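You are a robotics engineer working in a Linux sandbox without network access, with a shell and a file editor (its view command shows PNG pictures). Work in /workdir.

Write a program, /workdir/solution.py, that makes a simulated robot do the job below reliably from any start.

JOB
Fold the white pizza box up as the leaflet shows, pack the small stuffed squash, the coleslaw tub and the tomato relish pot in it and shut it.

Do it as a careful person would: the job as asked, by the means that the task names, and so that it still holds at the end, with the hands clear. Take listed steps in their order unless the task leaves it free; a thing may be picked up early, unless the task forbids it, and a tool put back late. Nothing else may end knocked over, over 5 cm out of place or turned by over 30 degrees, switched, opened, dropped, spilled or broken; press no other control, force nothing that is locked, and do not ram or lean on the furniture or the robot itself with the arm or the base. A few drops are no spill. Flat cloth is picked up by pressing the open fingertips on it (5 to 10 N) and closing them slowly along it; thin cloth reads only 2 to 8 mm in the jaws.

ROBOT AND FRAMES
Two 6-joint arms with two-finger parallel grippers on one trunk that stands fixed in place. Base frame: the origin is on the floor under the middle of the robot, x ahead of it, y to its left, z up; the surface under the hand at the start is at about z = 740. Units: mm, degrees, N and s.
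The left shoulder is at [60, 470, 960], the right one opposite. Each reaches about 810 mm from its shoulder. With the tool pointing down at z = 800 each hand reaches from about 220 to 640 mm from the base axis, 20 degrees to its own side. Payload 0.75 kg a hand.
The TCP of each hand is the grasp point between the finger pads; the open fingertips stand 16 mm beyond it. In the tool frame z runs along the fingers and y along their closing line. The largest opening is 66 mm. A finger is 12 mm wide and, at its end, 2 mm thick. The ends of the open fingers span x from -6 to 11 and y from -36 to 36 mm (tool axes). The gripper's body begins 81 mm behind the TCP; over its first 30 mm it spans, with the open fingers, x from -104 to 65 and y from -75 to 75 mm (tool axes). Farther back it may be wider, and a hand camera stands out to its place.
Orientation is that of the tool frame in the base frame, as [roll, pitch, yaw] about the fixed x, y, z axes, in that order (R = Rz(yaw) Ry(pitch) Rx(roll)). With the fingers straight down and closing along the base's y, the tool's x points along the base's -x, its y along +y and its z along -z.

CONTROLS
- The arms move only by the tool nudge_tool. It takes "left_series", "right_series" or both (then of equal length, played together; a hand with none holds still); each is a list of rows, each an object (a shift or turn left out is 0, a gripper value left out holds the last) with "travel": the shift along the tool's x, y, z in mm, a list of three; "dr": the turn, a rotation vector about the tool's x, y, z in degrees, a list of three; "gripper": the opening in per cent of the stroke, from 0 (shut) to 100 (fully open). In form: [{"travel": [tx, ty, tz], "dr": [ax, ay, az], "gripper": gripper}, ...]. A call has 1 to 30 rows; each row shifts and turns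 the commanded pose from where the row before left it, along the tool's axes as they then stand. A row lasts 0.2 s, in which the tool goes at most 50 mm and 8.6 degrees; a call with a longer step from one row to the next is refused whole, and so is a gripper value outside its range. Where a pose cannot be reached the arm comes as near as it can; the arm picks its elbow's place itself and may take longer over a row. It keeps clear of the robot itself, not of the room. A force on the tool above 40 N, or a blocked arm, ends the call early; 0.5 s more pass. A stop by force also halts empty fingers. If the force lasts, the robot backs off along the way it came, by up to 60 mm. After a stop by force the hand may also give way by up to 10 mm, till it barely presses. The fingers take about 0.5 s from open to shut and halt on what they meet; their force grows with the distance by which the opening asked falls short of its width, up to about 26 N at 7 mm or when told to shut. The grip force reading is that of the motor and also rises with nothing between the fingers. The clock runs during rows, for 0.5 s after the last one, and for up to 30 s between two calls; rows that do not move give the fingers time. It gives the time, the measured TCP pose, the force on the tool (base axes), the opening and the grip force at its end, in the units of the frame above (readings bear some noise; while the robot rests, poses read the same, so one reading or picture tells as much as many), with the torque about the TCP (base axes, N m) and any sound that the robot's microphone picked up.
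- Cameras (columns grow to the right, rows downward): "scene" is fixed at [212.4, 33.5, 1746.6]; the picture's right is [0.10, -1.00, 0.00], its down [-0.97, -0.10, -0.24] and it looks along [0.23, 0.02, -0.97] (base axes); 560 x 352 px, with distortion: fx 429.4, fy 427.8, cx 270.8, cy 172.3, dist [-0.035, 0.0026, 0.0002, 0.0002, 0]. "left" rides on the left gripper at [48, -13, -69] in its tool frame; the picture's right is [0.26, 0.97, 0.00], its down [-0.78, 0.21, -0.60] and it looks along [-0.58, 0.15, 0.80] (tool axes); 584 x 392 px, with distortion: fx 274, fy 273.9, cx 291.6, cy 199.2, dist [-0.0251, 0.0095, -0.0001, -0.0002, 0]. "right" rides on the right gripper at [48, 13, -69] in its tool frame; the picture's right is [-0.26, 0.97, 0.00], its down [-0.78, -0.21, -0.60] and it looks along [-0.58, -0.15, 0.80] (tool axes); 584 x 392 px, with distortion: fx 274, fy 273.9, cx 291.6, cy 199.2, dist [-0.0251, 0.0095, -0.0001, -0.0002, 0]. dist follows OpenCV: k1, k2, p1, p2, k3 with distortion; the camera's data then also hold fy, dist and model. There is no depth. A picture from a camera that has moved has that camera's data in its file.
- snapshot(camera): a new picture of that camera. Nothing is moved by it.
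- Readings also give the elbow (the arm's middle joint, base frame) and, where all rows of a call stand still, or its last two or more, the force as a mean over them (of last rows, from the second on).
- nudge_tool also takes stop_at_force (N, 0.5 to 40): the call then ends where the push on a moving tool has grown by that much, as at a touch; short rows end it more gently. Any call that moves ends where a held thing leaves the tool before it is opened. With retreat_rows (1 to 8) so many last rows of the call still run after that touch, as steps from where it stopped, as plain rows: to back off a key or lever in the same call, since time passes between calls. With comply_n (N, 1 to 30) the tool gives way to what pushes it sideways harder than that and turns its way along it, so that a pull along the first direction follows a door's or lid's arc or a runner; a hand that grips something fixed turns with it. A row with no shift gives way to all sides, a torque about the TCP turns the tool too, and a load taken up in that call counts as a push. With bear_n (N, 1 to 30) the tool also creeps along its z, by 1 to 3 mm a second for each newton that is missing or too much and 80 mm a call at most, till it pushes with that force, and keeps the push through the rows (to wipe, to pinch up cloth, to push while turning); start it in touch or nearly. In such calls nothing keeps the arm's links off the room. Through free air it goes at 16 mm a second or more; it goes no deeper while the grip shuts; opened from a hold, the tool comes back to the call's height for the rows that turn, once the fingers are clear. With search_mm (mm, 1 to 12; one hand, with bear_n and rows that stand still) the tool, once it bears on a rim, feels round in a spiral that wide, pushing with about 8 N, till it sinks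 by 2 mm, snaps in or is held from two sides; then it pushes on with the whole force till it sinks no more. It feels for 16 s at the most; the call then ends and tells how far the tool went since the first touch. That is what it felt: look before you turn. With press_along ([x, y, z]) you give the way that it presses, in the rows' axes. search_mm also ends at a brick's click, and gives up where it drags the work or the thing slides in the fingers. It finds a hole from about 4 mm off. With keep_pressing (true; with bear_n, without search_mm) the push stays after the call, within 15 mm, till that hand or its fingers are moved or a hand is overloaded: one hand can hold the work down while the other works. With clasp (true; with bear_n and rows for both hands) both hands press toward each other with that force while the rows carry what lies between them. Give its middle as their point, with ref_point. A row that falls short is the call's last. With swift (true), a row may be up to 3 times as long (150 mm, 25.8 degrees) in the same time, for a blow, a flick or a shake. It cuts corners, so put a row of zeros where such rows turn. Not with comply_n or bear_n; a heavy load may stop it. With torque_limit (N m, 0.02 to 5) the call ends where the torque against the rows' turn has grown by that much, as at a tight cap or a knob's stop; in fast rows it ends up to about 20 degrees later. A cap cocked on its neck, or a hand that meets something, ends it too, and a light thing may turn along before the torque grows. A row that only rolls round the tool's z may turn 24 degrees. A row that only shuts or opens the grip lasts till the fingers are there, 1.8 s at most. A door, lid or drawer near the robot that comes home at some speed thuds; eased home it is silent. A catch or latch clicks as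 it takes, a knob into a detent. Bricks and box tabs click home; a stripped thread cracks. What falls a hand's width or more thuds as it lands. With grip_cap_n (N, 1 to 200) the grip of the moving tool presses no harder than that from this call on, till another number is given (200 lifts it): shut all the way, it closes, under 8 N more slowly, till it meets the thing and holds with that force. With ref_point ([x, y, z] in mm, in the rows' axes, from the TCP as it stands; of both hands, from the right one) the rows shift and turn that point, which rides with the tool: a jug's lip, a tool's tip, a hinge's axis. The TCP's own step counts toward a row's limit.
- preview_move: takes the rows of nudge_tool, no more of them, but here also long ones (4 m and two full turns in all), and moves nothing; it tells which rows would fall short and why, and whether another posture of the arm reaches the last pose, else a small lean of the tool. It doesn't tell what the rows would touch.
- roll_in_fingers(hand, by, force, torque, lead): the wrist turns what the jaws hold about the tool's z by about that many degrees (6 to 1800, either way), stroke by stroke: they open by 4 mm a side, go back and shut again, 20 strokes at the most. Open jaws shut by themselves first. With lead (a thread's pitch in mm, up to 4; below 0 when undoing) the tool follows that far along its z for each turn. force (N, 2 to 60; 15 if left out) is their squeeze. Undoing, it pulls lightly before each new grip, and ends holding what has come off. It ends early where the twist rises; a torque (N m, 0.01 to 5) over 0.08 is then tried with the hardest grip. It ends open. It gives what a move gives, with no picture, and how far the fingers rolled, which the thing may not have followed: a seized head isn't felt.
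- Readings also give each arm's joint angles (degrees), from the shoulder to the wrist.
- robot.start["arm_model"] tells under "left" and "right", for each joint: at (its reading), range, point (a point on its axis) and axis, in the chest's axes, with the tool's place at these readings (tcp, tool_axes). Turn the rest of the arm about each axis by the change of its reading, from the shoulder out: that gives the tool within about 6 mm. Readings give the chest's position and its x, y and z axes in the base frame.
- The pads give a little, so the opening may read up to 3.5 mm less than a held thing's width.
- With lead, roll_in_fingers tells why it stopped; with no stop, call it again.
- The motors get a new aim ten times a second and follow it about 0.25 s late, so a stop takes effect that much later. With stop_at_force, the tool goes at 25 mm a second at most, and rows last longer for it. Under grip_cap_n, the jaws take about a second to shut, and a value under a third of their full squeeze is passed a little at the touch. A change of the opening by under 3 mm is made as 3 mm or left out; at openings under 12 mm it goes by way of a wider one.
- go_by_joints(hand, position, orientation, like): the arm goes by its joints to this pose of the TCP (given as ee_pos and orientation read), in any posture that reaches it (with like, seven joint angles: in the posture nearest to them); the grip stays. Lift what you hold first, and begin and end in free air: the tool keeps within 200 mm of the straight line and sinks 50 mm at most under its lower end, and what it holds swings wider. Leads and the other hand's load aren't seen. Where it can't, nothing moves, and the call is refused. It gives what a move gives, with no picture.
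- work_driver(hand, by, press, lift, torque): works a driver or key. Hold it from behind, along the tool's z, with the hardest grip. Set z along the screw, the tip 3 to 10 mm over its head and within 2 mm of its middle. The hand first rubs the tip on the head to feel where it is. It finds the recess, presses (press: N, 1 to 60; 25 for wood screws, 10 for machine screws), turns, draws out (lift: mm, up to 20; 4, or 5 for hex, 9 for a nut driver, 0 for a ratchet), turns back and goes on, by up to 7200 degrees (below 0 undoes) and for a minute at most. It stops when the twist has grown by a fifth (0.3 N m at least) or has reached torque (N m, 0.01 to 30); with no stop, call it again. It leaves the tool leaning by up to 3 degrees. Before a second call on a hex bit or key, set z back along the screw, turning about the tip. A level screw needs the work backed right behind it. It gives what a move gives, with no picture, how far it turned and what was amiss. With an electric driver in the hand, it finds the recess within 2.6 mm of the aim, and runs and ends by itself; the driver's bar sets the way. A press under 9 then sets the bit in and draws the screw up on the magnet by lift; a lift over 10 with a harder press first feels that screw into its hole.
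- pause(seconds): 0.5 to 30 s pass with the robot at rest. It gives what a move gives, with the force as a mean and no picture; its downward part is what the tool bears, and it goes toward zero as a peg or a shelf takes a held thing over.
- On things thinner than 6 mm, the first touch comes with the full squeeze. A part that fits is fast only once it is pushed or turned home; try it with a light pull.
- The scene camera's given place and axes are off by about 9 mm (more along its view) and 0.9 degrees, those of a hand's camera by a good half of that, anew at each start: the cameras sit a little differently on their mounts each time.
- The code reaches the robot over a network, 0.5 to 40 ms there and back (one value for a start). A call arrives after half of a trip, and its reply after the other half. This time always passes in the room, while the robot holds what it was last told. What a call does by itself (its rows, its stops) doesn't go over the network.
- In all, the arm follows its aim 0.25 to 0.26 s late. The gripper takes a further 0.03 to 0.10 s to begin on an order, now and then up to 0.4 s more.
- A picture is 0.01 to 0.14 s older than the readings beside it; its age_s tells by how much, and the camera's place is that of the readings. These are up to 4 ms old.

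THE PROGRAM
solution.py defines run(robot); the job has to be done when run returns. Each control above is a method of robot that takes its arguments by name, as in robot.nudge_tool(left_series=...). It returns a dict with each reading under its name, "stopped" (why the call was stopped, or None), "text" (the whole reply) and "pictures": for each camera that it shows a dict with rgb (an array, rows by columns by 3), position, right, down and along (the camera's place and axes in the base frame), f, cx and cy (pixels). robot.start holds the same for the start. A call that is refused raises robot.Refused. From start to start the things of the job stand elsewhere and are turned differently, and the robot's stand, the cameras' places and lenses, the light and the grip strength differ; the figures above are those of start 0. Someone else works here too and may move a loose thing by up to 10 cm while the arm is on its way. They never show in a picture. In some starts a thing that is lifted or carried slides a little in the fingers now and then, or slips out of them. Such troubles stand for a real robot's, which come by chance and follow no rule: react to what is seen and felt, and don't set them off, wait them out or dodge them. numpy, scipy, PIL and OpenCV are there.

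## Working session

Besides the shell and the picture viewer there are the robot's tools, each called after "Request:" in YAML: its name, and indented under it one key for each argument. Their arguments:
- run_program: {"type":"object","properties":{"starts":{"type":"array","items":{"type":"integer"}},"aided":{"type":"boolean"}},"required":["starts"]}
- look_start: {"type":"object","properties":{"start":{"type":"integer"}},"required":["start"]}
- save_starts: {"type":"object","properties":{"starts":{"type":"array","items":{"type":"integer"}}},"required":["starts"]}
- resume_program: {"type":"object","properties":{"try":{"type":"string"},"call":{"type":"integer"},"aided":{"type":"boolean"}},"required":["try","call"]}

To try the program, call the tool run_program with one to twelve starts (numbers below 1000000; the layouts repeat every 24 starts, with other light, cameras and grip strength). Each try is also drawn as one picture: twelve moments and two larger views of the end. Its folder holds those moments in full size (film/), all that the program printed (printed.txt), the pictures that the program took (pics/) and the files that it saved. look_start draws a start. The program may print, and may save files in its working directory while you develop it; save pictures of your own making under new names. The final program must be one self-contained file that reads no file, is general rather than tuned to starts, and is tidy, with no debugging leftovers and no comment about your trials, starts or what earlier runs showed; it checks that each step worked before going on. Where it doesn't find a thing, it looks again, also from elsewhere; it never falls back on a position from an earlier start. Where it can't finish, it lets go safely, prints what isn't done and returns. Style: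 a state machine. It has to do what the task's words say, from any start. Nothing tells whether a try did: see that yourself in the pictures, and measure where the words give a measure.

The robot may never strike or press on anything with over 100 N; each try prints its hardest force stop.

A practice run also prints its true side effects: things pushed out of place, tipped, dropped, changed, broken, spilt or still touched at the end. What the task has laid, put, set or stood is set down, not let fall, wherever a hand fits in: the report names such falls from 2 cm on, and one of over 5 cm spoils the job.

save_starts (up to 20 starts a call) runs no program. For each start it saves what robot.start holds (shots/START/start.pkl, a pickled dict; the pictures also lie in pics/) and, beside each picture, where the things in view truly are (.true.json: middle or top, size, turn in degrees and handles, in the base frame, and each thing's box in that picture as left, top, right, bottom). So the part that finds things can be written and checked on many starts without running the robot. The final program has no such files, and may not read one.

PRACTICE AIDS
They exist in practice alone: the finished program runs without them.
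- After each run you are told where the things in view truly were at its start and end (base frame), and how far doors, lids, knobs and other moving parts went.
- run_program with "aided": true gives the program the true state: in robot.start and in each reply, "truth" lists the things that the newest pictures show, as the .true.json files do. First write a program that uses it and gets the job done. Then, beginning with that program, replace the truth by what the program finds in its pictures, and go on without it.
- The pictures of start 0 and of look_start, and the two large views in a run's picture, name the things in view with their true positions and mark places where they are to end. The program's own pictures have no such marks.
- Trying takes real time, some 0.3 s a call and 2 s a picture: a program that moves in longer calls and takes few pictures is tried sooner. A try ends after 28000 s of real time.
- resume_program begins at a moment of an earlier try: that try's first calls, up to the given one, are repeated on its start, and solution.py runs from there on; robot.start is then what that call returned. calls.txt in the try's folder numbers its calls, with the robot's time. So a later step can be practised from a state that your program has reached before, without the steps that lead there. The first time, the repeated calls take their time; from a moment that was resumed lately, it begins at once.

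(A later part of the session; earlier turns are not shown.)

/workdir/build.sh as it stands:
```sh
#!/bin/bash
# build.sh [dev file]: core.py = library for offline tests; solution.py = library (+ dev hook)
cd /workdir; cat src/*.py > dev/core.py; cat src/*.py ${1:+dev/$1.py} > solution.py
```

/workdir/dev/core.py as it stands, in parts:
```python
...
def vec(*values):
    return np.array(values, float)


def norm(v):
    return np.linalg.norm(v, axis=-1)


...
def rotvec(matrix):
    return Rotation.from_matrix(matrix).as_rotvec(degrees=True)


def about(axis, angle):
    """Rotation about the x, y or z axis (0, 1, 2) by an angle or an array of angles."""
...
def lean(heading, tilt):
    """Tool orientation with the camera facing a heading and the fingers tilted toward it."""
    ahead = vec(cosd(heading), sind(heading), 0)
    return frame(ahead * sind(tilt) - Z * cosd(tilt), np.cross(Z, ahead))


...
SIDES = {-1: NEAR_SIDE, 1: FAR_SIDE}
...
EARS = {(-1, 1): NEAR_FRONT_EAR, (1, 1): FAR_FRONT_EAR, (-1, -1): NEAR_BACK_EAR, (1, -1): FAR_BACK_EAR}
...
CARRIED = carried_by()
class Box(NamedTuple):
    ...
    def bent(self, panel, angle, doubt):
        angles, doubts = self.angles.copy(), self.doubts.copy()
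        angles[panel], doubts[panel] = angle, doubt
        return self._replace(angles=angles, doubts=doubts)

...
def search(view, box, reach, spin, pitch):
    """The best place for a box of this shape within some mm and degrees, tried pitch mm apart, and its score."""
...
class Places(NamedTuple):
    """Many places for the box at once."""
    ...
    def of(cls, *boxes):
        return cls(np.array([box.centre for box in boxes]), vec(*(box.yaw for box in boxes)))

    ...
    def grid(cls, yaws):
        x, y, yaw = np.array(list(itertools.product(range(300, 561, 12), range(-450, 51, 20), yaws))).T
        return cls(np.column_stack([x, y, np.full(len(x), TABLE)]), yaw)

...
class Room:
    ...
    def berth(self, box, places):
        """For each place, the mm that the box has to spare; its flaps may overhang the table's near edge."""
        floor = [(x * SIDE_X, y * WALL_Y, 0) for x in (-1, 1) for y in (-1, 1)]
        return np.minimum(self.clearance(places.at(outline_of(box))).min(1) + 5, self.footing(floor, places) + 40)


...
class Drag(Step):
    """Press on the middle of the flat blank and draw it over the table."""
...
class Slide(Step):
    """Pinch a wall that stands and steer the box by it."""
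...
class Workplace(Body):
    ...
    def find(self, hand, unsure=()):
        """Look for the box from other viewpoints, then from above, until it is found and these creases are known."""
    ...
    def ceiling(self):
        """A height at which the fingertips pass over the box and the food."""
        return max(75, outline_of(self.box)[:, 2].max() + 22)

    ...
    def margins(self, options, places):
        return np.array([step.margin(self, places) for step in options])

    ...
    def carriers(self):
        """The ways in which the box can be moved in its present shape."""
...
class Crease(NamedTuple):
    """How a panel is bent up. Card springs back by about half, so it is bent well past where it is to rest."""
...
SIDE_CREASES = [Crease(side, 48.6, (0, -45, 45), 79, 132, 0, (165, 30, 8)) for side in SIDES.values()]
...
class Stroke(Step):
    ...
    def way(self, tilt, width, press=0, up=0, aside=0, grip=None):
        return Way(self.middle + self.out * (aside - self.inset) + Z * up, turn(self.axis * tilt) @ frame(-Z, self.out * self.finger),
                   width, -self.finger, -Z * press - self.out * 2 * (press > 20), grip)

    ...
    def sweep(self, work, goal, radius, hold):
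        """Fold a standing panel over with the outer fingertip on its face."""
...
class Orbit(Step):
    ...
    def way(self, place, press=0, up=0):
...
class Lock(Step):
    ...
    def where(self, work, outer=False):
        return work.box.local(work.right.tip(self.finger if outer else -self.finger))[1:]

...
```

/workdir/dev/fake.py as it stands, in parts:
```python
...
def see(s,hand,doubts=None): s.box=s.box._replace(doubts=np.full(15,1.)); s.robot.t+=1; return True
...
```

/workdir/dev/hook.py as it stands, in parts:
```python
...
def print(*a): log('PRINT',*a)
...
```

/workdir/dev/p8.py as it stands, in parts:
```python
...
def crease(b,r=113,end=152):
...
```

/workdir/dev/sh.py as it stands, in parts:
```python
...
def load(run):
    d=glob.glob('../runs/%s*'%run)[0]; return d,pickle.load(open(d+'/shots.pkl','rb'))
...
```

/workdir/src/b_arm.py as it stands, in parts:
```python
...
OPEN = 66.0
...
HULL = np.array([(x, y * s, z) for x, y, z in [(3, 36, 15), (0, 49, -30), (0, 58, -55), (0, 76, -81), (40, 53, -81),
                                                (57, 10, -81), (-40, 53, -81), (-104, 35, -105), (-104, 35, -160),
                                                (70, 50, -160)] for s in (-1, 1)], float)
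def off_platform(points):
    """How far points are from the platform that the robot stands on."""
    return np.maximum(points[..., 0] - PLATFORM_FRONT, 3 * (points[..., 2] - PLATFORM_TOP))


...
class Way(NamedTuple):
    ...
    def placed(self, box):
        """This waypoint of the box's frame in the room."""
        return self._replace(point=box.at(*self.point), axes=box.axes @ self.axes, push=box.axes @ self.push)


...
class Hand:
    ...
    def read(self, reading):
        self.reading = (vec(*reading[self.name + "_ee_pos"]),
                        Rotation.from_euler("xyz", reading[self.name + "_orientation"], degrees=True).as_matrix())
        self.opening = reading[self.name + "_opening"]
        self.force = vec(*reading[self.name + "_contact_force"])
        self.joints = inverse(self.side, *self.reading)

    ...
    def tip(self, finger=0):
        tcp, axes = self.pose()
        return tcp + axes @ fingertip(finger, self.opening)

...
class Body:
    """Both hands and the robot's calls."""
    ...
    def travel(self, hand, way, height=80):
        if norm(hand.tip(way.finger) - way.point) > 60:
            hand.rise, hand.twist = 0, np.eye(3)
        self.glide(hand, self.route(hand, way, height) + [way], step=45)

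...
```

```bash
cd /workdir; cat dev/g2.py; cat > dev/g3.py <<'E'

import re,pickle
def run(robot):
    b=Body(robot); h=b.right; out=[]
    p0,R0=h.reading
    for y in (-80,-220,-330,-430):
        for head,tilt,roll in ((90,0,0),(90,0,7),(90,0,-20),(-90,0,0),(-90,0,7),(-90,0,-20),(0,0,0),(0,-12,0),(45,0,0),(-45,0,0),(135,0,0),(-135,0,0),(75,0,7),(105,0,7),(-75,0,7),(-105,0,7)):
            for z in (755,790):
                R=about(1,-roll)@lean(head,tilt); A=vec(360,y,z); rows=[dict(travel=(R0.T@(vec(360,y,900)-p0)).tolist(),dr=rotvec(R0.T@R).tolist()),dict(travel=(R.T@(A-vec(360,y,900))).tolist())]
                rows+=[dict(travel=(R.T@vec(-6,0,0)).tolist())]*28
                try: t=robot.preview_move(right_series=rows)['text']
                except Exception as e: t=str(e)
                m=re.search(r'\(row (\d+): (.*?); short by ([\d.]+) mm',t)
                if m:
                    x=360-6*(int(m[1])-2)+float(m[3]); P=vec(x,y,z)+HULL@R.T; k=off_platform(P).argmin()
                    out.append((y,head,tilt,roll,z,x,m[2],R)); open('out.txt','a').write('%s x=%.0f row %s short %s model %.0f pt %s %s\n'%((y,head,tilt,roll,z),x,m[1],m[3],off_platform(P).min(),HULL[k],m[2][-22:]))
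                else: open('out.txt','a').write('%s none %s\n'%((y,head,tilt,roll,z),t[:60].replace('\n',' ')))
    pickle.dump(out,open('plat.pkl','wb'))
E
./build.sh g3
```

```text
import re,pickle
def run(robot):
    b=Body(robot); R=b.right; out=[]
    b.park(R,b.left)
    b.travel(R,Way(vec(430,-250,900),lean(0,0)))
    def probe(y,z,ax,x0):
        p0,a0=R.aim.sent; way=Way(vec(x0,y,740+z),ax); p=way.tcp()
        rows=[{'travel':(a0.T@(p-p0)).tolist(),'dr':rotvec(a0.T@ax).tolist()}]+[{'travel':(ax.T@vec(-9,0,0)).tolist()}]*29
        t=robot.preview_move(right_series=rows)['text']; m=re.search(r'\(row (\d+): (.*?); short by ([\d.]+) mm',t)
        out.append((y,z,ax,None if not m else (x0-9*(int(m[1])-1),float(m[3]),m[2],int(m[1]))))
    for y,z,hd,ty,tx in [(y,3,hd,ty,0) for y in(-250,-470) for hd in(0,45,90,135,-90) for ty in(-20,-10,0,10,20,35)]+[(-250,z,hd,ty,0) for z in (30,60,100,140) for hd in(0,90) for ty in (0,25)]+[(y,3,hd,0,tx) for y in(-100,-250,-400) for hd in(0,90) for tx in(-45,-25,25,45)]+[(y,3,hd,0,0) for y in(0,-100,-350,-600) for hd in(0,90)]:
        probe(y,z,about(0,tx)@about(1,-ty)@lean(hd,0),440); out[-1]+=((hd,ty,tx),)
    pickle.dump(out,open('probe.pkl','wb'))
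```

Request:
run_program:
  starts: [22]
  aided: true

```text
start 22: the program ran to its end; ended at 1 s after 128 calls; force stops 0; side effects: none; picture: runs/088_start22/film.png
truly, at the start (base frame, mm): white pizza box middle [311.0, -292.0, 741.0], turned 178.0 degrees; small stuffed squash middle [462.0, 81.0, 768.0], turned -65.0 degrees; white pizza box inside top [311.0, -293.0, 743.0], turned 178.0 degrees; coleslaw tub middle [353.0, 31.0, 769.0], turned -65.0 degrees; tomato relish pot middle [283.0, -1.0, 765.0], turned -65.0 degrees; white pizza box inner wall middle [318.0, -125.0, 741.0], turned to -0.0 degrees (shut 90.0, open 0.0); cherry cheese board middle [394.0, 50.0, 745.0], turned -65.0 degrees; white pizza box wall top middle [317.0, -152.0, 741.0], turned to -0.0 degrees (shut 90.0, open 0.0); white pizza box left back ear middle [433.0, -407.0, 741.0], turned to 0.0 degrees (shut 90.0, open 0.0); white pizza box front wall middle [316.0, -180.0, 741.0], turned to -0.0 degrees (shut 90.0, open 0.0); pizza box leaflet middle [615.0, -341.0, 873.0], turned -87.0 degrees; white pizza box left lid wing middle [419.0, -516.0, 741.0], turned to 0.0 degrees (shut 90.0, open 0.0); white pizza box right front ear middle [190.0, -175.0, 741.0], turned to -0.0 degrees (shut 90.0, open 0.0); white pizza box back wall middle [307.0, -403.0, 741.0], turned to -0.0 degrees (shut 90.0, open 0.0); white pizza box left side middle [438.0, -296.0, 741.0], turned to 0.0 degrees (shut 90.0, open 0.0); white pizza box lid middle [304.0, -509.0, 741.0], turned to 0.0 degrees (shut 90.0, open 0.0)
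truly, at the end (base frame, mm): white pizza box middle [311.0, -292.0, 741.0], turned 178.0 degrees; small stuffed squash middle [462.0, 81.0, 768.0], turned -65.0 degrees; white pizza box inside top [311.0, -293.0, 743.0], turned 178.0 degrees; coleslaw tub middle [353.0, 31.0, 769.0], turned -65.0 degrees; tomato relish pot middle [283.0, -1.0, 765.0], turned -65.0 degrees; white pizza box inner wall middle [318.0, -125.0, 741.0], turned to -0.0 degrees (shut 90.0, open 0.0); cherry cheese board middle [394.0, 50.0, 745.0], turned -65.0 degrees; white pizza box wall top middle [317.0, -152.0, 741.0], turned to -0.0 degrees (shut 90.0, open 0.0); white pizza box left back ear middle [433.0, -407.0, 741.0], turned to 0.0 degrees (shut 90.0, open 0.0); white pizza box front wall middle [316.0, -180.0, 741.0], turned to -0.0 degrees (shut 90.0, open 0.0); pizza box leaflet middle [615.0, -341.0, 873.0], turned -87.0 degrees; white pizza box left lid wing middle [419.0, -516.0, 741.0], turned to 0.0 degrees (shut 90.0, open 0.0); white pizza box right front ear middle [190.0, -175.0, 741.0], turned to -0.0 degrees (shut 90.0, open 0.0); white pizza box back wall middle [307.0, -403.0, 741.0], turned to -0.0 degrees (shut 90.0, open 0.0); white pizza box left side middle [438.0, -296.0, 741.0], turned to 0.0 degrees (shut 90.0, open 0.0); white pizza box lid middle [304.0, -509.0, 741.0], turned to 0.0 degrees (shut 90.0, open 0.0)
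truly, parts that move: white pizza box inner wall turns from 90 (shut) to 0 (open) degrees: -0 at the start, -0 to -0 on the way, -0 at the end; white pizza box wall top turns from 90 (shut) to 0 (open) degrees: -0 at the start, -0 to -0 on the way, -0 at the end; white pizza box left back ear turns from 90 (shut) to 0 (open) degrees: 0 at the start, 0 to 0 on the way, 0 at the end; white pizza box front wall turns from 90 (shut) to 0 (open) degrees: -0 at the start, -0 to -0 on the way, -0 at the end; white pizza box left lid wing turns from 90 (shut) to 0 (open) degrees: 0 at the start, 0 to 0 on the way, 0 at the end; white pizza box right front ear turns from 90 (shut) to 0 (open) degrees: -0 at the start, -0 to -0 on the way, -0 at the end; white pizza box back wall turns from 90 (shut) to 0 (open) degrees: -0 at the start, -0 to -0 on the way, -0 at the end; white pizza box left side turns from 90 (shut) to 0 (open) degrees: 0 at the start, 0 to 0 on the way, 0 at the end
```

```bash
cd /workdir; grep -E "^\(-(330|220)" runs/088_start22/out.txt | cut -c1-130; python3 - <<'E'
import pickle,collections
o=pickle.load(open('runs/088_start22/plat.pkl','rb')); d=collections.defaultdict(list)
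for y,h,t,r,z,x,why,R in o: d[(h,t,r,z)].append(round(x))
print([ (k,v) for k,v in d.items() if max(v)-min(v)>4][:12])
E
```

```text
(-220, 90, 0, 0, 755) x=248 row 22 short 8.0 model 0 pt [  0.  76. -81.]  meet the robot's body
(-220, 90, 0, 0, 790) x=233 row 24 short 5.0 model 9 pt [  0.  58. -55.]  meet the robot's body
(-220, 90, 0, 7, 755) x=259 row 20 short 7.0 model 2 pt [  0.  76. -81.]  meet the robot's body
(-220, 90, 0, 7, 790) x=240 row 23 short 6.0 model 4 pt [  0.  58. -55.]  meet the robot's body
(-220, 90, 0, -20, 755) x=215 row 27 short 5.0 model 4 pt [ 3. 36. 15.]  meet the robot's body
(-220, 90, 0, -20, 790) x=216 row 27 short 6.0 model 5 pt [ 3. 36. 15.]  meet the robot's body
(-220, -90, 0, 0, 755) x=248 row 22 short 8.0 model 0 pt [  0. -76. -81.]  meet the robot's body
(-220, -90, 0, 0, 790) x=233 row 24 short 5.0 model 9 pt [  0. -58. -55.]  meet the robot's body
(-220, -90, 0, 7, 755) x=259 row 20 short 7.0 model 2 pt [  0. -76. -81.]  meet the robot's body
(-220, -90, 0, 7, 790) x=240 row 23 short 6.0 model 4 pt [  0. -58. -55.]  meet the robot's body
(-220, -90, 0, -20, 755) x=215 row 27 short 5.0 model 4 pt [  3. -36.  15.]  meet the robot's body
(-220, -90, 0, -20, 790) x=215 row 27 short 5.0 model 4 pt [  3. -36.  15.]  meet the robot's body
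(-220, 0, 0, 0, 755) x=235 row 24 short 7.0 model 6 pt [ 57. -10. -81.]  meet the robot's body
(-220, 0, 0, 0, 790) x=198 row 30 short 6.0 model 23 pt [  3. -36.  15.]  meet the robot's body
(-220, 0, -12, 0, 755) none every row is in reach
(-220, 0, -12, 0, 790) none every row is in reach
(-220, 45, 0, 0, 755) x=236 row 24 short 8.0 model -2 pt [ 40.  53. -81.]  meet the robot's body
(-220, 45, 0, 0, 790) x=230 row 25 short 8.0 model 17 pt [  0.  58. -55.]  meet the robot's body
(-220, -45, 0, 0, 755) x=236 row 24 short 8.0 model -2 pt [ 40. -53. -81.]  meet the robot's body
(-220, -45, 0, 0, 790) x=229 row 25 short 7.0 model 16 pt [  0. -58. -55.]  meet the robot's body
(-220, 135, 0, 0, 755) x=237 row 23 short 3.0 model -1 pt [-40.  53. -81.]  meet the robot's body
(-220, 135, 0, 0, 790) x=230 row 25 short 8.0 model 17 pt [  0.  58. -55.]  meet the robot's body
(-220, -135, 0, 0, 755) x=332 row 8 short 8.0 model 62 pt [-104.  -35. -105.] (1 is at the shoulder)
(-220, -135, 0, 0, 790) x=338 row 7 short 8.0 model 100 pt [-40. -53. -81.] (1 is at the shoulder)
(-220, 75, 0, 7, 755) x=260 row 20 short 8.0 model 5 pt [  0.  76. -81.]  meet the robot's body
(-220, 75, 0, 7, 790) x=244 row 22 short 4.0 model 10 pt [  0.  58. -55.]  meet the robot's body
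(-220, 105, 0, 7, 755) x=261 row 19 short 3.0 model 6 pt [  0.  76. -81.]  meet the robot's body
(-220, 105, 0, 7, 790) x=244 row 22 short 4.0 model 10 pt [  0.  58. -55.]  meet the robot's body
(-220, -75, 0, 7, 755) x=260 row 20 short 8.0 model 5 pt [  0. -76. -81.]  meet the robot's body
(-220, -75, 0, 7, 790) x=243 row 22 short 3.0 model 9 pt [  0. -58. -55.]  meet the robot's body
(-220, -105, 0, 7, 755) x=261 row 19 short 3.0 model 6 pt [  0. -76. -81.]  meet the robot's body
(-220, -105, 0, 7, 790) x=244 row 22 short 4.0 model 10 pt [  0. -58. -55.]  meet the robot's body
(-330, 90, 0, 0, 755) x=248 row 22 short 8.0 model 0 pt [  0.  76. -81.]  meet the robot's body
(-330, 90, 0, 0, 790) x=233 row 24 short 5.0 model 9 pt [  0.  58. -55.]  meet the robot's body
(-330, 90, 0, 7, 755) x=259 row 20 short 7.0 model 2 pt [  0.  76. -81.]  meet the robot's body
(-330, 90, 0, 7, 790) x=240 row 23 short 6.0 model 4 pt [  0.  58. -55.]  meet the robot's body
(-330, 90, 0, -20, 755) x=215 row 27 short 5.0 model 4 pt [ 3. 36. 15.]  meet the robot's body
(-330, 90, 0, -20, 790) x=216 row 27 short 6.0 model 5 pt [ 3. 36. 15.]  meet the robot's body
(-330, -90, 0, 0, 755) x=248 row 22 short 8.0 model 0 pt [  0. -76. -81.]  meet the robot's body
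(-330, -90, 0, 0, 790) x=233 row 24 short 5.0 model 9 pt [  0. -58. -55.]  meet the robot's body
(-330, -90, 0, 7, 755) x=259 row 20 short 7.0 model 2 pt [  0. -76. -81.]  meet the robot's body
(-330, -90, 0, 7, 790) x=240 row 23 short 6.0 model 4 pt [  0. -58. -55.]  meet the robot's body
(-330, -90, 0, -20, 755) x=215 row 27 short 5.0 model 4 pt [  3. -36.  15.]  meet the robot's body
(-330, -90, 0, -20, 790) x=215 row 27 short 5.0 model 4 pt [  3. -36.  15.]  meet the robot's body
(-330, 0, 0, 0, 755) x=234 row 24 short 6.0 model 5 pt [ 57. -10. -81.]  meet the robot's body
(-330, 0, 0, 0, 790) x=199 row 30 short 7.0 model 24 pt [  3. -36.  15.]  meet the robot's body
(-330, 0, -12, 0, 755) none every row is in reach
(-330, 0, -12, 0, 790) none every row is in reach
(-330, 45, 0, 0, 755) x=236 row 24 short 8.0 model -2 pt [ 40.  53. -81.]  meet the robot's body
(-330, 45, 0, 0, 790) x=230 row 25 short 8.0 model 17 pt [  0.  58. -55.]  meet the robot's body
(-330, -45, 0, 0, 755) x=235 row 24 short 7.0 model -3 pt [ 40. -53. -81.]  meet the robot's body
(-330, -45, 0, 0, 790) x=230 row 25 short 8.0 model 17 pt [  0. -58. -55.]  meet the robot's body
(-330, 135, 0, 0, 755) x=237 row 23 short 3.0 model -1 pt [-40.  53. -81.]  meet the robot's body
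(-330, 135, 0, 0, 790) x=230 row 25 short 8.0 model 17 pt [  0.  58. -55.]  meet the robot's body
(-330, -135, 0, 0, 755) x=237 row 23 short 3.0 model -1 pt [-40. -53. -81.]  meet the robot's body
(-330, -135, 0, 0, 790) x=230 row 25 short 8.0 model 17 pt [  0. -58. -55.]  meet the robot's body
(-330, 75, 0, 7, 755) x=260 row 20 short 8.0 model 5 pt [  0.  76. -81.]  meet the robot's body
(-330, 75, 0, 7, 790) x=244 row 22 short 4.0 model 10 pt [  0.  58. -55.]  meet the robot's body
(-330, 105, 0, 7, 755) x=261 row 19 short 3.0 model 6 pt [  0.  76. -81.]  meet the robot's body
(-330, 105, 0, 7, 790) x=244 row 22 short 4.0 model 10 pt [  0.  58. -55.]  meet the robot's body
(-330, -75, 0, 7, 755) x=260 row 20 short 8.0 model 5 pt [  0. -76. -81.]  meet the robot's body
(-330, -75, 0, 7, 790) x=243 row 22 short 3.0 model 9 pt [  0. -58. -55.]  meet the robot's body
(-330, -105, 0, 7, 755) x=261 row 19 short 3.0 model 6 pt [  0. -76. -81.]  meet the robot's body
(-330, -105, 0, 7, 790) x=244 row 22 short 4.0 model 10 pt [  0. -58. -55.]  meet the robot's body
[((90, 0, 0, 755), [435, 248, 248, 248]), ((90, 0, 0, 790), [401, 233, 233, 241]), ((90, 0, 7, 755), [372, 259, 259, 259]), ((90, 0, 7, 790), [372, 240, 240, 251]), ((90, 0, -20, 755), [243, 215, 215, 215]), ((90, 0, -20, 790), [300, 216, 216, 216]), ((-90, 0, 0, 755), [435, 248, 248, 249]), ((-90, 0, 0, 790), [401, 233, 233, 241]), ((-90, 0, 7, 755), [372, 259, 259, 259]), ((-90, 0, 7, 790), [372, 240, 240, 251]), ((-90, 0, -20, 755), [243, 215, 215, 215]), ((-90, 0, -20, 790), [300, 215, 215, 215])]
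```

```bash
cd /workdir; cat > dev/ed.py <<'E'
def sub(f,a,b):
    f='/workdir/src/'+f+'.py' if '/' not in f else f
    s=open(f).read(); assert s.count(a)==1,(f,a,s.count(a)); open(f,'w').write(s.replace(a,b))
E
cd dev; python3 - <<'E'
from ed import sub
sub('b_arm',".min(-1)[..., None] + 4)",".min(-1)[..., None] - 2)")
sub('g_fold',"{1: [self.way(-7, OPEN)]}, [self","{1: [self.way(-7, OPEN, aside=self.ASIDE / 2)]}, [self")
sub('g_fold',"self.way(-7, OPEN, up=16, aside=aside), self.way(-7, OPEN, up=11)]","self.way(-2, OPEN, up=16, aside=aside), self.way(-7, OPEN, up=11)]")
sub('g_fold','''SIDE_CREASES = [Crease(side, 48.6, (0, -45, 45), 79, 132, 0, (165, 30, 8)) for side in SIDES.values()]''',
'''SIDE_CREASES = [Crease(side, 48.6, (0, -45, 45), 79, 132, 0, (165, 30, 8), (EARS[sx, -1], EARS[sx, 1]))
                for sx, side in SIDES.items()]''')
sub('g_fold','''            reached = self.sweep(work, *crease.sweep)
''','''            reached = self.sweep(work, *crease.sweep)
            for ear in set(crease.beside) & set(EARS.values()) if crease in SIDE_CREASES else ():
                work.box = work.box.bent(ear, -9, 5)  # splayed by the floor
''')
sub('d_see',"for angle in angles if angle > -pitch]","for angle in angles if angle > min(expected.angles[panel], 0) - pitch]")
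sub('f_work','''        expected, fits = self.box._replace(doubts=np.maximum(self.box.doubts, np.where(self.box.angles > 5, 2, .7))), []
''','''        raised = CARRIED @ np.abs(self.box.angles) > 8
        expected, fits = self.box._replace(doubts=np.maximum(self.box.doubts, np.where(raised, 2, .7))), []
''')
sub('f_work','''        if not self.see(hand):
            self.find(hand)
        if norm(way.placed(self.box).point - hand.tip(way.finger)) > 22:
''','''        if not self.see(hand):
            self.find(hand)
            self.travel(hand, aimed, self.ceiling())
        if norm(way.placed(self.box).point - aimed.point) > 22:
''')
sub('f_work','''        return ([Slide(point, across * way_round) for point, across in walls for way_round in (1, -1)]
                or [Drag(heading) for heading in (90, 0, -90)])
''','''        return ([Slide(point, across * way_round) for point, across in walls for way_round in (1, -1)]
                + [Drag(heading) for heading in (90, 0, -90) if angles[BACK] < 15])
''')
sub('f_work','''        places = Places.grid([self.box.yaw] if isinstance(carriers[0], Drag) else range(-100, 41, 10))
''','''        steering = np.array([isinstance(carrier, Slide) for carrier in carriers])
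        places = Places.grid([self.box.yaw, *(range(-100, 41, 10) if steering.any() else ())])
''')
sub('f_work','''            berth, leeway = self.room.berth(self.box, Places.of(*path)), self.margins(carriers, Places.of(*path)).min(1)
''','''            berth = self.room.berth(self.box, Places.of(*path))
            leeway = self.margins(carriers, Places.of(*path)).min(1) * (steering | (spin == 0))
''')
E
cd ..; ./build.sh hook; cd dev;  timeout 500 python3 fake.py 22 9 18 0 2>&1 | tail -40 | cut -c1-400
```

```text
22 [ 311. -292.] -2 SIDES Stro2!21 >396,-230,-2 Stro1!13 Stro1!17 Stro1!21 EARS >312,-390,-2 >300,-390,10 >348,-290,-10 >384,-250,-10 Orbi!2 ROLL FRONT FRONT EARS FLAPS >300,-450,30 >312,-430,20 t=640 calls 318 cpu 2.8
9 [ 440. -197.] -14 SIDES >372,-210,-10 EARS >444,-210,-30 ROLL >396,-250,0 FRONT FRONT EARS FLAPS >324,-450,20 t=606 calls 303 cpu 2.1
18 [ 511. -321.] 9 SIDES >468,-290,-40 EARS ROLL >444,-370,-20 FRONT FRONT EARS FLAPS >420,-390,20 t=609 calls 297 cpu 2.2
0 [437. -16.] -5 SIDES >408,-190,-5 >420,-190,-20 EARS >372,-230,0 ROLL FRONT FRONT EARS FLAPS >504,-30,-20 t=605 calls 301 cpu 2.0
```

Request:
run_program:
  starts: [0,9,12,18,22]
  aided: true

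```text
start 0: the program ran to its end; ended at 901 s after 583 calls; force stops 9, the hardest at 53 N; side effects: none; picture: runs/089_start0/film.png
truly, at the start (base frame, mm): white pizza box middle [437.0, -16.0, 741.0], turned 175.0 degrees; small stuffed squash middle [590.0, 323.0, 768.0], turned -76.0 degrees; white pizza box inside top [437.0, -17.0, 743.0], turned 175.0 degrees; coleslaw tub middle [473.0, 294.0, 769.0], turned -76.0 degrees; tomato relish pot middle [399.0, 275.0, 765.0], turned -76.0 degrees; white pizza box right side middle [311.0, -5.0, 741.0], turned to 0.0 degrees (shut 90.0, open 0.0); white pizza box right back ear middle [302.0, -116.0, 741.0], turned to 0.0 degrees (shut 90.0, open 0.0); white pizza box back wall middle [428.0, -127.0, 741.0], turned to -0.0 degrees (shut 90.0, open 0.0); white pizza box right front ear middle [321.0, 107.0, 741.0], turned to -0.0 degrees (shut 90.0, open 0.0); white pizza box front wall middle [446.0, 95.0, 741.0], turned to -0.0 degrees (shut 90.0, open 0.0); white pizza box wall top middle [449.0, 123.0, 741.0], turned to -0.0 degrees (shut 90.0, open 0.0); white pizza box right lid wing middle [303.0, -226.0, 741.0], turned to 0.0 degrees (shut 90.0, open 0.0); white pizza box lid middle [419.0, -232.0, 741.0], turned to 0.0 degrees (shut 90.0, open 0.0); white pizza box left side middle [563.0, -26.0, 741.0], turned to 0.0 degrees (shut 90.0, open 0.0); white pizza box inner wall middle [451.0, 150.0, 741.0], turned to -0.0 degrees (shut 90.0, open 0.0); white pizza box left back ear middle [553.0, -137.0, 741.0], turned to 0.0 degrees (shut 90.0, open 0.0)
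truly, at the end (base frame, mm): white pizza box middle [500.0, 16.0, 742.0], turned 160.0 degrees; small stuffed squash middle [590.0, 323.0, 768.0], turned -76.0 degrees; white pizza box inside top [500.0, 15.0, 743.0], turned 160.0 degrees; coleslaw tub middle [473.0, 294.0, 769.0], turned -76.0 degrees; tomato relish pot middle [399.0, 275.0, 765.0], turned -76.0 degrees; white pizza box lid flap middle [399.0, -260.0, 761.0], turned to 103.1 degrees (shut 90.0, open 0.0); white pizza box lid middle [425.0, -188.0, 741.0], turned to 0.0 degrees (shut 90.0, open 0.0); white pizza box left lid wing middle [528.0, -229.0, 754.0], turned to 43.1 degrees (shut 90.0, open 0.0); white pizza box right lid wing middle [322.0, -153.0, 757.0], turned to 53.0 degrees (shut 90.0, open 0.0); white pizza box back wall middle [462.0, -88.0, 742.0], turned to -0.0 degrees (shut 90.0, open 0.0); white pizza box left back ear middle [549.0, -90.0, 773.0], turned to 90.8 degrees (shut 90.0, open 0.0); white pizza box right back ear middle [400.0, -35.0, 768.0], turned to 91.9 degrees (shut 90.0, open 0.0); white pizza box left side middle [602.0, -21.0, 765.0], turned to 73.6 degrees (shut 90.0, open 0.0); white pizza box right side middle [403.0, 52.0, 766.0], turned to 85.0 degrees (shut 90.0, open 0.0); pizza box leaflet middle [742.0, -145.0, 873.0], turned -97.0 degrees; white pizza box right front ear middle [460.0, 125.0, 768.0], turned to 80.0 degrees (shut 90.0, open 0.0)
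truly, parts that move: white pizza box right side turns from 90 (shut) to 0 (open) degrees: 0 at the start, 0 to 145.1 on the way, 85 at the end; white pizza box right back ear turns from 90 (shut) to 0 (open) degrees: 0 at the start, -20.5 to 157.8 on the way, 91.9 at the end; white pizza box back wall turns from 90 (shut) to 0 (open) degrees: -0 at the start, -0.6 to 0.3 on the way, -0 at the end; white pizza box right front ear turns from 90 (shut) to 0 (open) degrees: -0 at the start, -20.2 to 130.5 on the way, 80 at the end; white pizza box front wall turns from 90 (shut) to 0 (open) degrees: -0 at the start, -0.3 to 89.7 on the way, 37.7 at the end; white pizza box wall top turns from 90 (shut) to 0 (open) degrees: -0 at the start, -0.1 to 70.3 on the way, 36.2 at the end; white pizza box right lid wing turns from 90 (shut) to 0 (open) degrees: 0 at the start, 0 to 93.7 on the way, 53 at the end; white pizza box lid turns from 90 (shut) to 0 (open) degrees: 0 at the start, -0.3 to 0.2 on the way, 0 at the end

start 9: the program ran to its end; ended at 804 s after 516 calls; force stops 0; side effects: none; picture: runs/089_start9/film.png
truly, at the start (base frame, mm): white pizza box middle [440.0, -197.0, 741.0], turned 166.0 degrees; small stuffed squash middle [475.0, 66.0, 768.0], turned -94.0 degrees; white pizza box inside top [439.0, -198.0, 743.0], turned 166.0 degrees; coleslaw tub middle [355.0, 74.0, 769.0], turned -94.0 degrees; tomato relish pot middle [279.0, 79.0, 765.0], turned -94.0 degrees; white pizza box right back ear middle [291.0, -273.0, 741.0], turned to 0.0 degrees (shut 90.0, open 0.0); white pizza box right side middle [317.0, -166.0, 741.0], turned to 0.0 degrees (shut 90.0, open 0.0); white pizza box back wall middle [413.0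, -305.0, 741.0], turned to -0.0 degrees (shut 90.0, open 0.0); cherry cheese board middle [400.0, 71.0, 745.0], turned -94.0 degrees; white pizza box right lid wing middle [273.0, -382.0, 741.0], turned to 0.0 degrees (shut 90.0, open 0.0); white pizza box lid middle [387.0, -407.0, 741.0], turned to 0.0 degrees (shut 90.0, open 0.0); white pizza box right front ear middle [345.0, -57.0, 741.0], turned to -0.0 degrees (shut 90.0, open 0.0); white pizza box front wall middle [467.0, -89.0, 741.0], turned to -0.0 degrees (shut 90.0, open 0.0); white pizza box left back ear middle [535.0, -335.0, 741.0], turned to 0.0 degrees (shut 90.0, open 0.0); white pizza box left side middle [562.0, -227.0, 741.0], turned to 0.0 degrees (shut 90.0, open 0.0); white pizza box wall top middle [474.0, -62.0, 741.0], turned to -0.0 degrees (shut 90.0, open 0.0)
truly, at the end (base frame, mm): white pizza box middle [324.0, -454.0, 742.0], turned -159.0 degrees; small stuffed squash middle [475.0, 66.0, 768.0], turned -94.0 degrees; white pizza box inside top [324.0, -456.0, 743.0], turned -159.0 degrees; coleslaw tub middle [355.0, 74.0, 769.0], turned -94.0 degrees; tomato relish pot middle [279.0, 79.0, 765.0], turned -94.0 degrees; white pizza box left lid wing middle [505.0, -622.0, 754.0], turned to 41.1 degrees (shut 90.0, open 0.0); white pizza box lid flap middle [427.0, -730.0, 761.0], turned to 103.1 degrees (shut 90.0, open 0.0); white pizza box lid middle [400.0, -658.0, 741.0], turned to 0.0 degrees (shut 90.0, open 0.0); white pizza box left back ear middle [421.0, -503.0, 766.0], turned to 96.5 degrees (shut 90.0, open 0.0); white pizza box back wall middle [363.0, -559.0, 741.0], turned to -0.0 degrees (shut 90.0, open 0.0); checked napkin middle [553.0, -855.0, 760.0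], its own corners [[645.0, -812.0, 741.0], [606.0, -904.0, 741.0], [567.0, -971.0, 756.0], [454.0, -733.0, 741.0]], 30% lying open; white pizza box right lid wing middle [298.0, -699.0, 755.0], turned to 46.5 degrees (shut 90.0, open 0.0); white pizza box right back ear middle [282.0, -554.0, 766.0], turned to 99.5 degrees (shut 90.0, open 0.0); white pizza box left side middle [419.0, -419.0, 766.0], turned to 90.2 degrees (shut 90.0, open 0.0); white pizza box right side middle [229.0, -490.0, 766.0], turned to 89.9 degrees (shut 90.0, open 0.0); pizza box leaflet middle [688.0, -350.0, 873.0], turned -94.0 degrees
truly, parts that move: white pizza box right back ear turns from 90 (shut) to 0 (open) degrees: 0 at the start, -26.3 to 170.3 on the way, 99.5 at the end; white pizza box right side turns from 90 (shut) to 0 (open) degrees: 0 at the start, 0 to 147.1 on the way, 89.9 at the end; white pizza box back wall turns from 90 (shut) to 0 (open) degrees: -0 at the start, -0.4 to 1.7 on the way, -0 at the end; white pizza box right lid wing turns from 90 (shut) to 0 (open) degrees: 0 at the start, 0 to 84.6 on the way, 46.5 at the end; white pizza box lid turns from 90 (shut) to 0 (open) degrees: 0 at the start, -0.2 to 0.2 on the way, 0 at the end; white pizza box right front ear turns from 90 (shut) to 0 (open) degrees: -0 at the start, -25.9 to 125 on the way, 89.6 at the end; white pizza box front wall turns from 90 (shut) to 0 (open) degrees: -0 at the start, -0.2 to 90.5 on the way, 89.5 at the end; white pizza box left back ear turns from 90 (shut) to 0 (open) degrees: 0 at the start, -27.8 to 164.7 on the way, 96.5 at the end

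start 12: the program ran to its end; ended at 1041 s after 685 calls; force stops 8, the hardest at 49 N; side effects: none; picture: runs/089_start12/film.png
truly, at the start (base frame, mm): white pizza box middle [422.0, -164.0, 741.0], turned -180.0 degrees; small stuffed squash middle [593.0, 152.0, 768.0], turned -86.0 degrees; white pizza box inside top [422.0, -165.0, 743.0], turned -180.0 degrees; coleslaw tub middle [473.0, 145.0, 769.0], turned -86.0 degrees; tomato relish pot middle [396.0, 140.0, 765.0], turned -86.0 degrees; cherry cheese board middle [518.0, 147.0, 745.0], turned -86.0 degrees; white pizza box right side middle [296.0, -164.0, 741.0], turned to -0.0 degrees (shut 90.0, open 0.0); white pizza box back wall middle [422.0, -275.0, 741.0], turned to -0.0 degrees (shut 90.0, open 0.0); white pizza box front wall middle [422.0, -53.0, 741.0], turned to -0.0 degrees (shut 90.0, open 0.0); white pizza box right back ear middle [296.0, -275.0, 741.0], turned to 0.0 degrees (shut 90.0, open 0.0); white pizza box right front ear middle [296.0, -52.0, 741.0], turned to -0.0 degrees (shut 90.0, open 0.0); white pizza box wall top middle [421.0, -25.0, 741.0], turned to -0.0 degrees (shut 90.0, open 0.0); white pizza box left side middle [548.0, -163.0, 741.0], turned to 0.0 degrees (shut 90.0, open 0.0); white pizza box inner wall middle [421.0, 3.0, 741.0], turned to -0.0 degrees (shut 90.0, open 0.0); white pizza box left back ear middle [548.0, -274.0, 741.0], turned to 0.0 degrees (shut 90.0, open 0.0); white pizza box left front ear middle [548.0, -51.0, 741.0], turned to -0.0 degrees (shut 90.0, open 0.0)
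truly, at the end (base frame, mm): white pizza box middle [568.0, -447.0, 743.0], turned 90.0 degrees; small stuffed squash middle [593.0, 152.0, 768.0], turned -86.0 degrees; white pizza box inside top [566.0, -447.0, 745.0], turned 90.0 degrees; coleslaw tub middle [473.0, 145.0, 769.0], turned -86.0 degrees; tomato relish pot middle [396.0, 140.0, 765.0], turned -86.0 degrees; white pizza box right lid wing middle [347.0, -333.0, 744.0], turned to 8.3 degrees (shut 90.0, open 0.0); white pizza box right back ear middle [484.0, -364.0, 774.0], turned to 90.6 degrees (shut 90.0, open 0.0); white pizza box lid middle [351.0, -449.0, 741.0], turned to 0.3 degrees (shut 90.0, open 0.0); white pizza box lid flap middle [274.0, -449.0, 761.0], turned to 102.8 degrees (shut 90.0, open 0.0); white pizza box back wall middle [457.0, -448.0, 742.0], turned to 0.8 degrees (shut 90.0, open 0.0); white pizza box right side middle [567.0, -338.0, 767.0], turned to 71.0 degrees (shut 90.0, open 0.0); white pizza box left lid wing middle [348.0, -558.0, 756.0], turned to 50.1 degrees (shut 90.0, open 0.0); white pizza box left back ear middle [486.0, -525.0, 769.0], turned to 91.5 degrees (shut 90.0, open 0.0); white pizza box left side middle [568.0, -552.0, 768.0], turned to 83.8 degrees (shut 90.0, open 0.0); white pizza box right front ear middle [659.0, -364.0, 777.0], turned to 71.9 degrees (shut 90.0, open 0.0); white pizza box inner wall middle [675.0, -447.0, 808.0], turned to 63.9 degrees (shut 90.0, open 0.0)
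truly, parts that move: white pizza box right side turns from 90 (shut) to 0 (open) degrees: -0 at the start, -0 to 145.8 on the way, 71 at the end; white pizza box back wall turns from 90 (shut) to 0 (open) degrees: -0 at the start, -0.9 to 0.8 on the way, 0.8 at the end; white pizza box front wall turns from 90 (shut) to 0 (open) degrees: -0 at the start, -0.3 to 91.2 on the way, 48.8 at the end; white pizza box right back ear turns from 90 (shut) to 0 (open) degrees: 0 at the start, -22.4 to 155.7 on the way, 90.6 at the end; white pizza box right front ear turns from 90 (shut) to 0 (open) degrees: -0 at the start, -22.1 to 115.4 on the way, 71.9 at the end; white pizza box wall top turns from 90 (shut) to 0 (open) degrees: -0 at the start, -0.1 to 28.2 on the way, 12.2 at the end; white pizza box left side turns from 90 (shut) to 0 (open) degrees: 0 at the start, 0 to 149.4 on the way, 83.8 at the end; white pizza box inner wall turns from 90 (shut) to 0 (open) degrees: -0 at the start, -0.2 to 136.5 on the way, 63.9 at the end

start 18: the program ran to its end; ended at 967 s after 581 calls; force stops 1, the hardest at 40 N; side effects: none; picture: runs/089_start18/film.png
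truly, at the start (base frame, mm): white pizza box middle [511.0, -321.0, 741.0], turned -171.0 degrees; small stuffed squash middle [597.0, 101.0, 768.0], turned -54.0 degrees; white pizza box inside top [511.0, -322.0, 743.0], turned -171.0 degrees; coleslaw tub middle [501.0, 30.0, 769.0], turned -54.0 degrees; tomato relish pot middle [439.0, -15.0, 765.0], turned -54.0 degrees; white pizza box right side middle [386.0, -340.0, 741.0], turned to 0.0 degrees (shut 90.0, open 0.0); white pizza box right front ear middle [370.0, -228.0, 741.0], turned to -0.0 degrees (shut 90.0, open 0.0); white pizza box right back ear middle [403.0, -449.0, 741.0], turned to 0.0 degrees (shut 90.0, open 0.0); white pizza box front wall middle [494.0, -211.0, 741.0], turned to -0.0 degrees (shut 90.0, open 0.0); white pizza box wall top middle [490.0, -183.0, 741.0], turned to -0.0 degrees (shut 90.0, open 0.0); white pizza box back wall middle [528.0, -431.0, 741.0], turned to -0.0 degrees (shut 90.0, open 0.0); white pizza box inner wall middle [486.0, -156.0, 741.0], turned to -0.0 degrees (shut 90.0, open 0.0); white pizza box right lid wing middle [429.0, -556.0, 741.0], turned to 0.0 degrees (shut 90.0, open 0.0); white pizza box left side middle [636.0, -302.0, 741.0], turned to 0.0 degrees (shut 90.0, open 0.0); white pizza box left front ear middle [619.0, -191.0, 741.0], turned to -0.0 degrees (shut 90.0, open 0.0); white pizza box lid middle [544.0, -535.0, 741.0], turned to 0.0 degrees (shut 90.0, open 0.0)
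truly, at the end (base frame, mm): white pizza box middle [423.0, -434.0, 742.0], turned -159.0 degrees; small stuffed squash middle [597.0, 102.0, 768.0], turned -54.0 degrees; white pizza box inside top [424.0, -436.0, 743.0], turned -159.0 degrees; coleslaw tub middle [501.0, 31.0, 769.0], turned -54.0 degrees; tomato relish pot middle [438.0, -15.0, 765.0], turned -54.0 degrees; white pizza box right lid wing middle [401.0, -679.0, 757.0], turned to 54.0 degrees (shut 90.0, open 0.0); white pizza box lid flap middle [528.0, -709.0, 761.0], turned to 103.2 degrees (shut 90.0, open 0.0); white pizza box lid middle [501.0, -637.0, 741.0], turned to 0.1 degrees (shut 90.0, open 0.0); white pizza box right back ear middle [382.0, -536.0, 766.0], turned to 97.3 degrees (shut 90.0, open 0.0); white pizza box back wall middle [463.0, -538.0, 742.0], turned to -0.1 degrees (shut 90.0, open 0.0); white pizza box left lid wing middle [605.0, -601.0, 755.0], turned to 44.7 degrees (shut 90.0, open 0.0); white pizza box left back ear middle [521.0, -482.0, 766.0], turned to 97.1 degrees (shut 90.0, open 0.0); white pizza box right side middle [328.0, -471.0, 766.0], turned to 89.2 degrees (shut 90.0, open 0.0); checked napkin middle [653.0, -854.0, 760.0], its own corners [[745.0, -812.0, 741.0], [706.0, -904.0, 741.0], [667.0, -971.0, 756.0], [553.0, -732.0, 741.0]], 31% lying open; white pizza box left side middle [518.0, -398.0, 766.0], turned to 89.6 degrees (shut 90.0, open 0.0); white pizza box right front ear middle [325.0, -382.0, 766.0], turned to 89.6 degrees (shut 90.0, open 0.0)
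truly, parts that move: white pizza box right side turns from 90 (shut) to 0 (open) degrees: 0 at the start, 0 to 144.9 on the way, 89.2 at the end; white pizza box right front ear turns from 90 (shut) to 0 (open) degrees: -0 at the start, -19.9 to 126.9 on the way, 89.6 at the end; white pizza box right back ear turns from 90 (shut) to 0 (open) degrees: 0 at the start, -20.2 to 167 on the way, 97.3 at the end; white pizza box front wall turns from 90 (shut) to 0 (open) degrees: -0 at the start, -0.3 to 90.4 on the way, 89.5 at the end; white pizza box wall top turns from 90 (shut) to 0 (open) degrees: -0 at the start, -0.1 to 129.8 on the way, 82.1 at the end; white pizza box back wall turns from 90 (shut) to 0 (open) degrees: -0 at the start, -1.4 to 1.4 on the way, -0.1 at the end; white pizza box inner wall turns from 90 (shut) to 0 (open) degrees: -0 at the start, -0.1 to 105.1 on the way, 97 at the end; white pizza box right lid wing turns from 90 (shut) to 0 (open) degrees: 0 at the start, 0 to 95.2 on the way, 54 at the end

start 22: the program ran to its end; ended at 194 s after 131 calls; force stops 6, the hardest at 40 N; side effects: none; picture: runs/089_start22/film.png
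truly, at the start (base frame, mm): white pizza box middle [311.0, -292.0, 741.0], turned 178.0 degrees; small stuffed squash middle [462.0, 81.0, 768.0], turned -65.0 degrees; white pizza box inside top [311.0, -293.0, 743.0], turned 178.0 degrees; coleslaw tub middle [353.0, 31.0, 769.0], turned -65.0 degrees; tomato relish pot middle [283.0, -1.0, 765.0], turned -65.0 degrees; white pizza box inner wall middle [318.0, -125.0, 741.0], turned to -0.0 degrees (shut 90.0, open 0.0); cherry cheese board middle [394.0, 50.0, 745.0], turned -65.0 degrees; white pizza box wall top middle [317.0, -152.0, 741.0], turned to -0.0 degrees (shut 90.0, open 0.0); white pizza box left back ear middle [433.0, -407.0, 741.0], turned to 0.0 degrees (shut 90.0, open 0.0); white pizza box front wall middle [316.0, -180.0, 741.0], turned to -0.0 degrees (shut 90.0, open 0.0); pizza box leaflet middle [615.0, -341.0, 873.0], turned -87.0 degrees; white pizza box left lid wing middle [419.0, -516.0, 741.0], turned to 0.0 degrees (shut 90.0, open 0.0); white pizza box right front ear middle [190.0, -175.0, 741.0], turned to -0.0 degrees (shut 90.0, open 0.0); white pizza box back wall middle [307.0, -403.0, 741.0], turned to -0.0 degrees (shut 90.0, open 0.0); white pizza box left side middle [438.0, -296.0, 741.0], turned to 0.0 degrees (shut 90.0, open 0.0); white pizza box lid middle [304.0, -509.0, 741.0], turned to 0.0 degrees (shut 90.0, open 0.0)
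truly, at the end (base frame, mm): white pizza box middle [393.0, -292.0, 741.0], turned 178.0 degrees; small stuffed squash middle [462.0, 81.0, 768.0], turned -65.0 degrees; white pizza box inside top [393.0, -294.0, 743.0], turned 178.0 degrees; coleslaw tub middle [353.0, 31.0, 769.0], turned -65.0 degrees; tomato relish pot middle [283.0, -1.0, 765.0], turned -65.0 degrees; white pizza box right side middle [267.0, -287.0, 742.0], turned to 0.4 degrees (shut 90.0, open 0.0); white pizza box right front ear middle [271.0, -175.0, 742.0], turned to 0.2 degrees (shut 90.0, open 0.0); white pizza box right back ear middle [263.0, -398.0, 742.0], turned to 0.4 degrees (shut 90.0, open 0.0); white pizza box front wall middle [397.0, -181.0, 742.0], turned to 0.1 degrees (shut 90.0, open 0.0); white pizza box wall top middle [398.0, -153.0, 742.0], turned to -0.0 degrees (shut 90.0, open 0.0); white pizza box inner wall middle [399.0, -125.0, 742.0], turned to 0.0 degrees (shut 90.0, open 0.0); white pizza box back wall middle [389.0, -403.0, 742.0], turned to 0.0 degrees (shut 90.0, open 0.0); white pizza box left side middle [495.0, -296.0, 766.0], turned to 86.8 degrees (shut 90.0, open 0.0); white pizza box left front ear middle [503.0, -184.0, 766.0], turned to -6.5 degrees (shut 90.0, open 0.0); white pizza box left back ear middle [496.0, -406.0, 766.0], turned to -10.6 degrees (shut 90.0, open 0.0); white pizza box right lid wing middle [269.0, -508.0, 742.0], turned to 0.2 degrees (shut 90.0, open 0.0)
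truly, parts that move: white pizza box inner wall turns from 90 (shut) to 0 (open) degrees: -0 at the start, -0 to -0 on the way, 0 at the end; white pizza box wall top turns from 90 (shut) to 0 (open) degrees: -0 at the start, -0.1 to -0 on the way, -0 at the end; white pizza box left back ear turns from 90 (shut) to 0 (open) degrees: 0 at the start, -28.1 to 0.1 on the way, -10.6 at the end; white pizza box front wall turns from 90 (shut) to 0 (open) degrees: -0 at the start, -0 to 0.3 on the way, 0.1 at the end; white pizza box left lid wing turns from 90 (shut) to 0 (open) degrees: 0 at the start, 0 to 0.4 on the way, 0.4 at the end; white pizza box right front ear turns from 90 (shut) to 0 (open) degrees: -0 at the start, -0 to 0.2 on the way, 0.2 at the end; white pizza box back wall turns from 90 (shut) to 0 (open) degrees: -0 at the start, -0 to 0.2 on the way, 0 at the end; white pizza box left side turns from 90 (shut) to 0 (open) degrees: 0 at the start, 0 to 148.2 on the way, 86.8 at the end
```

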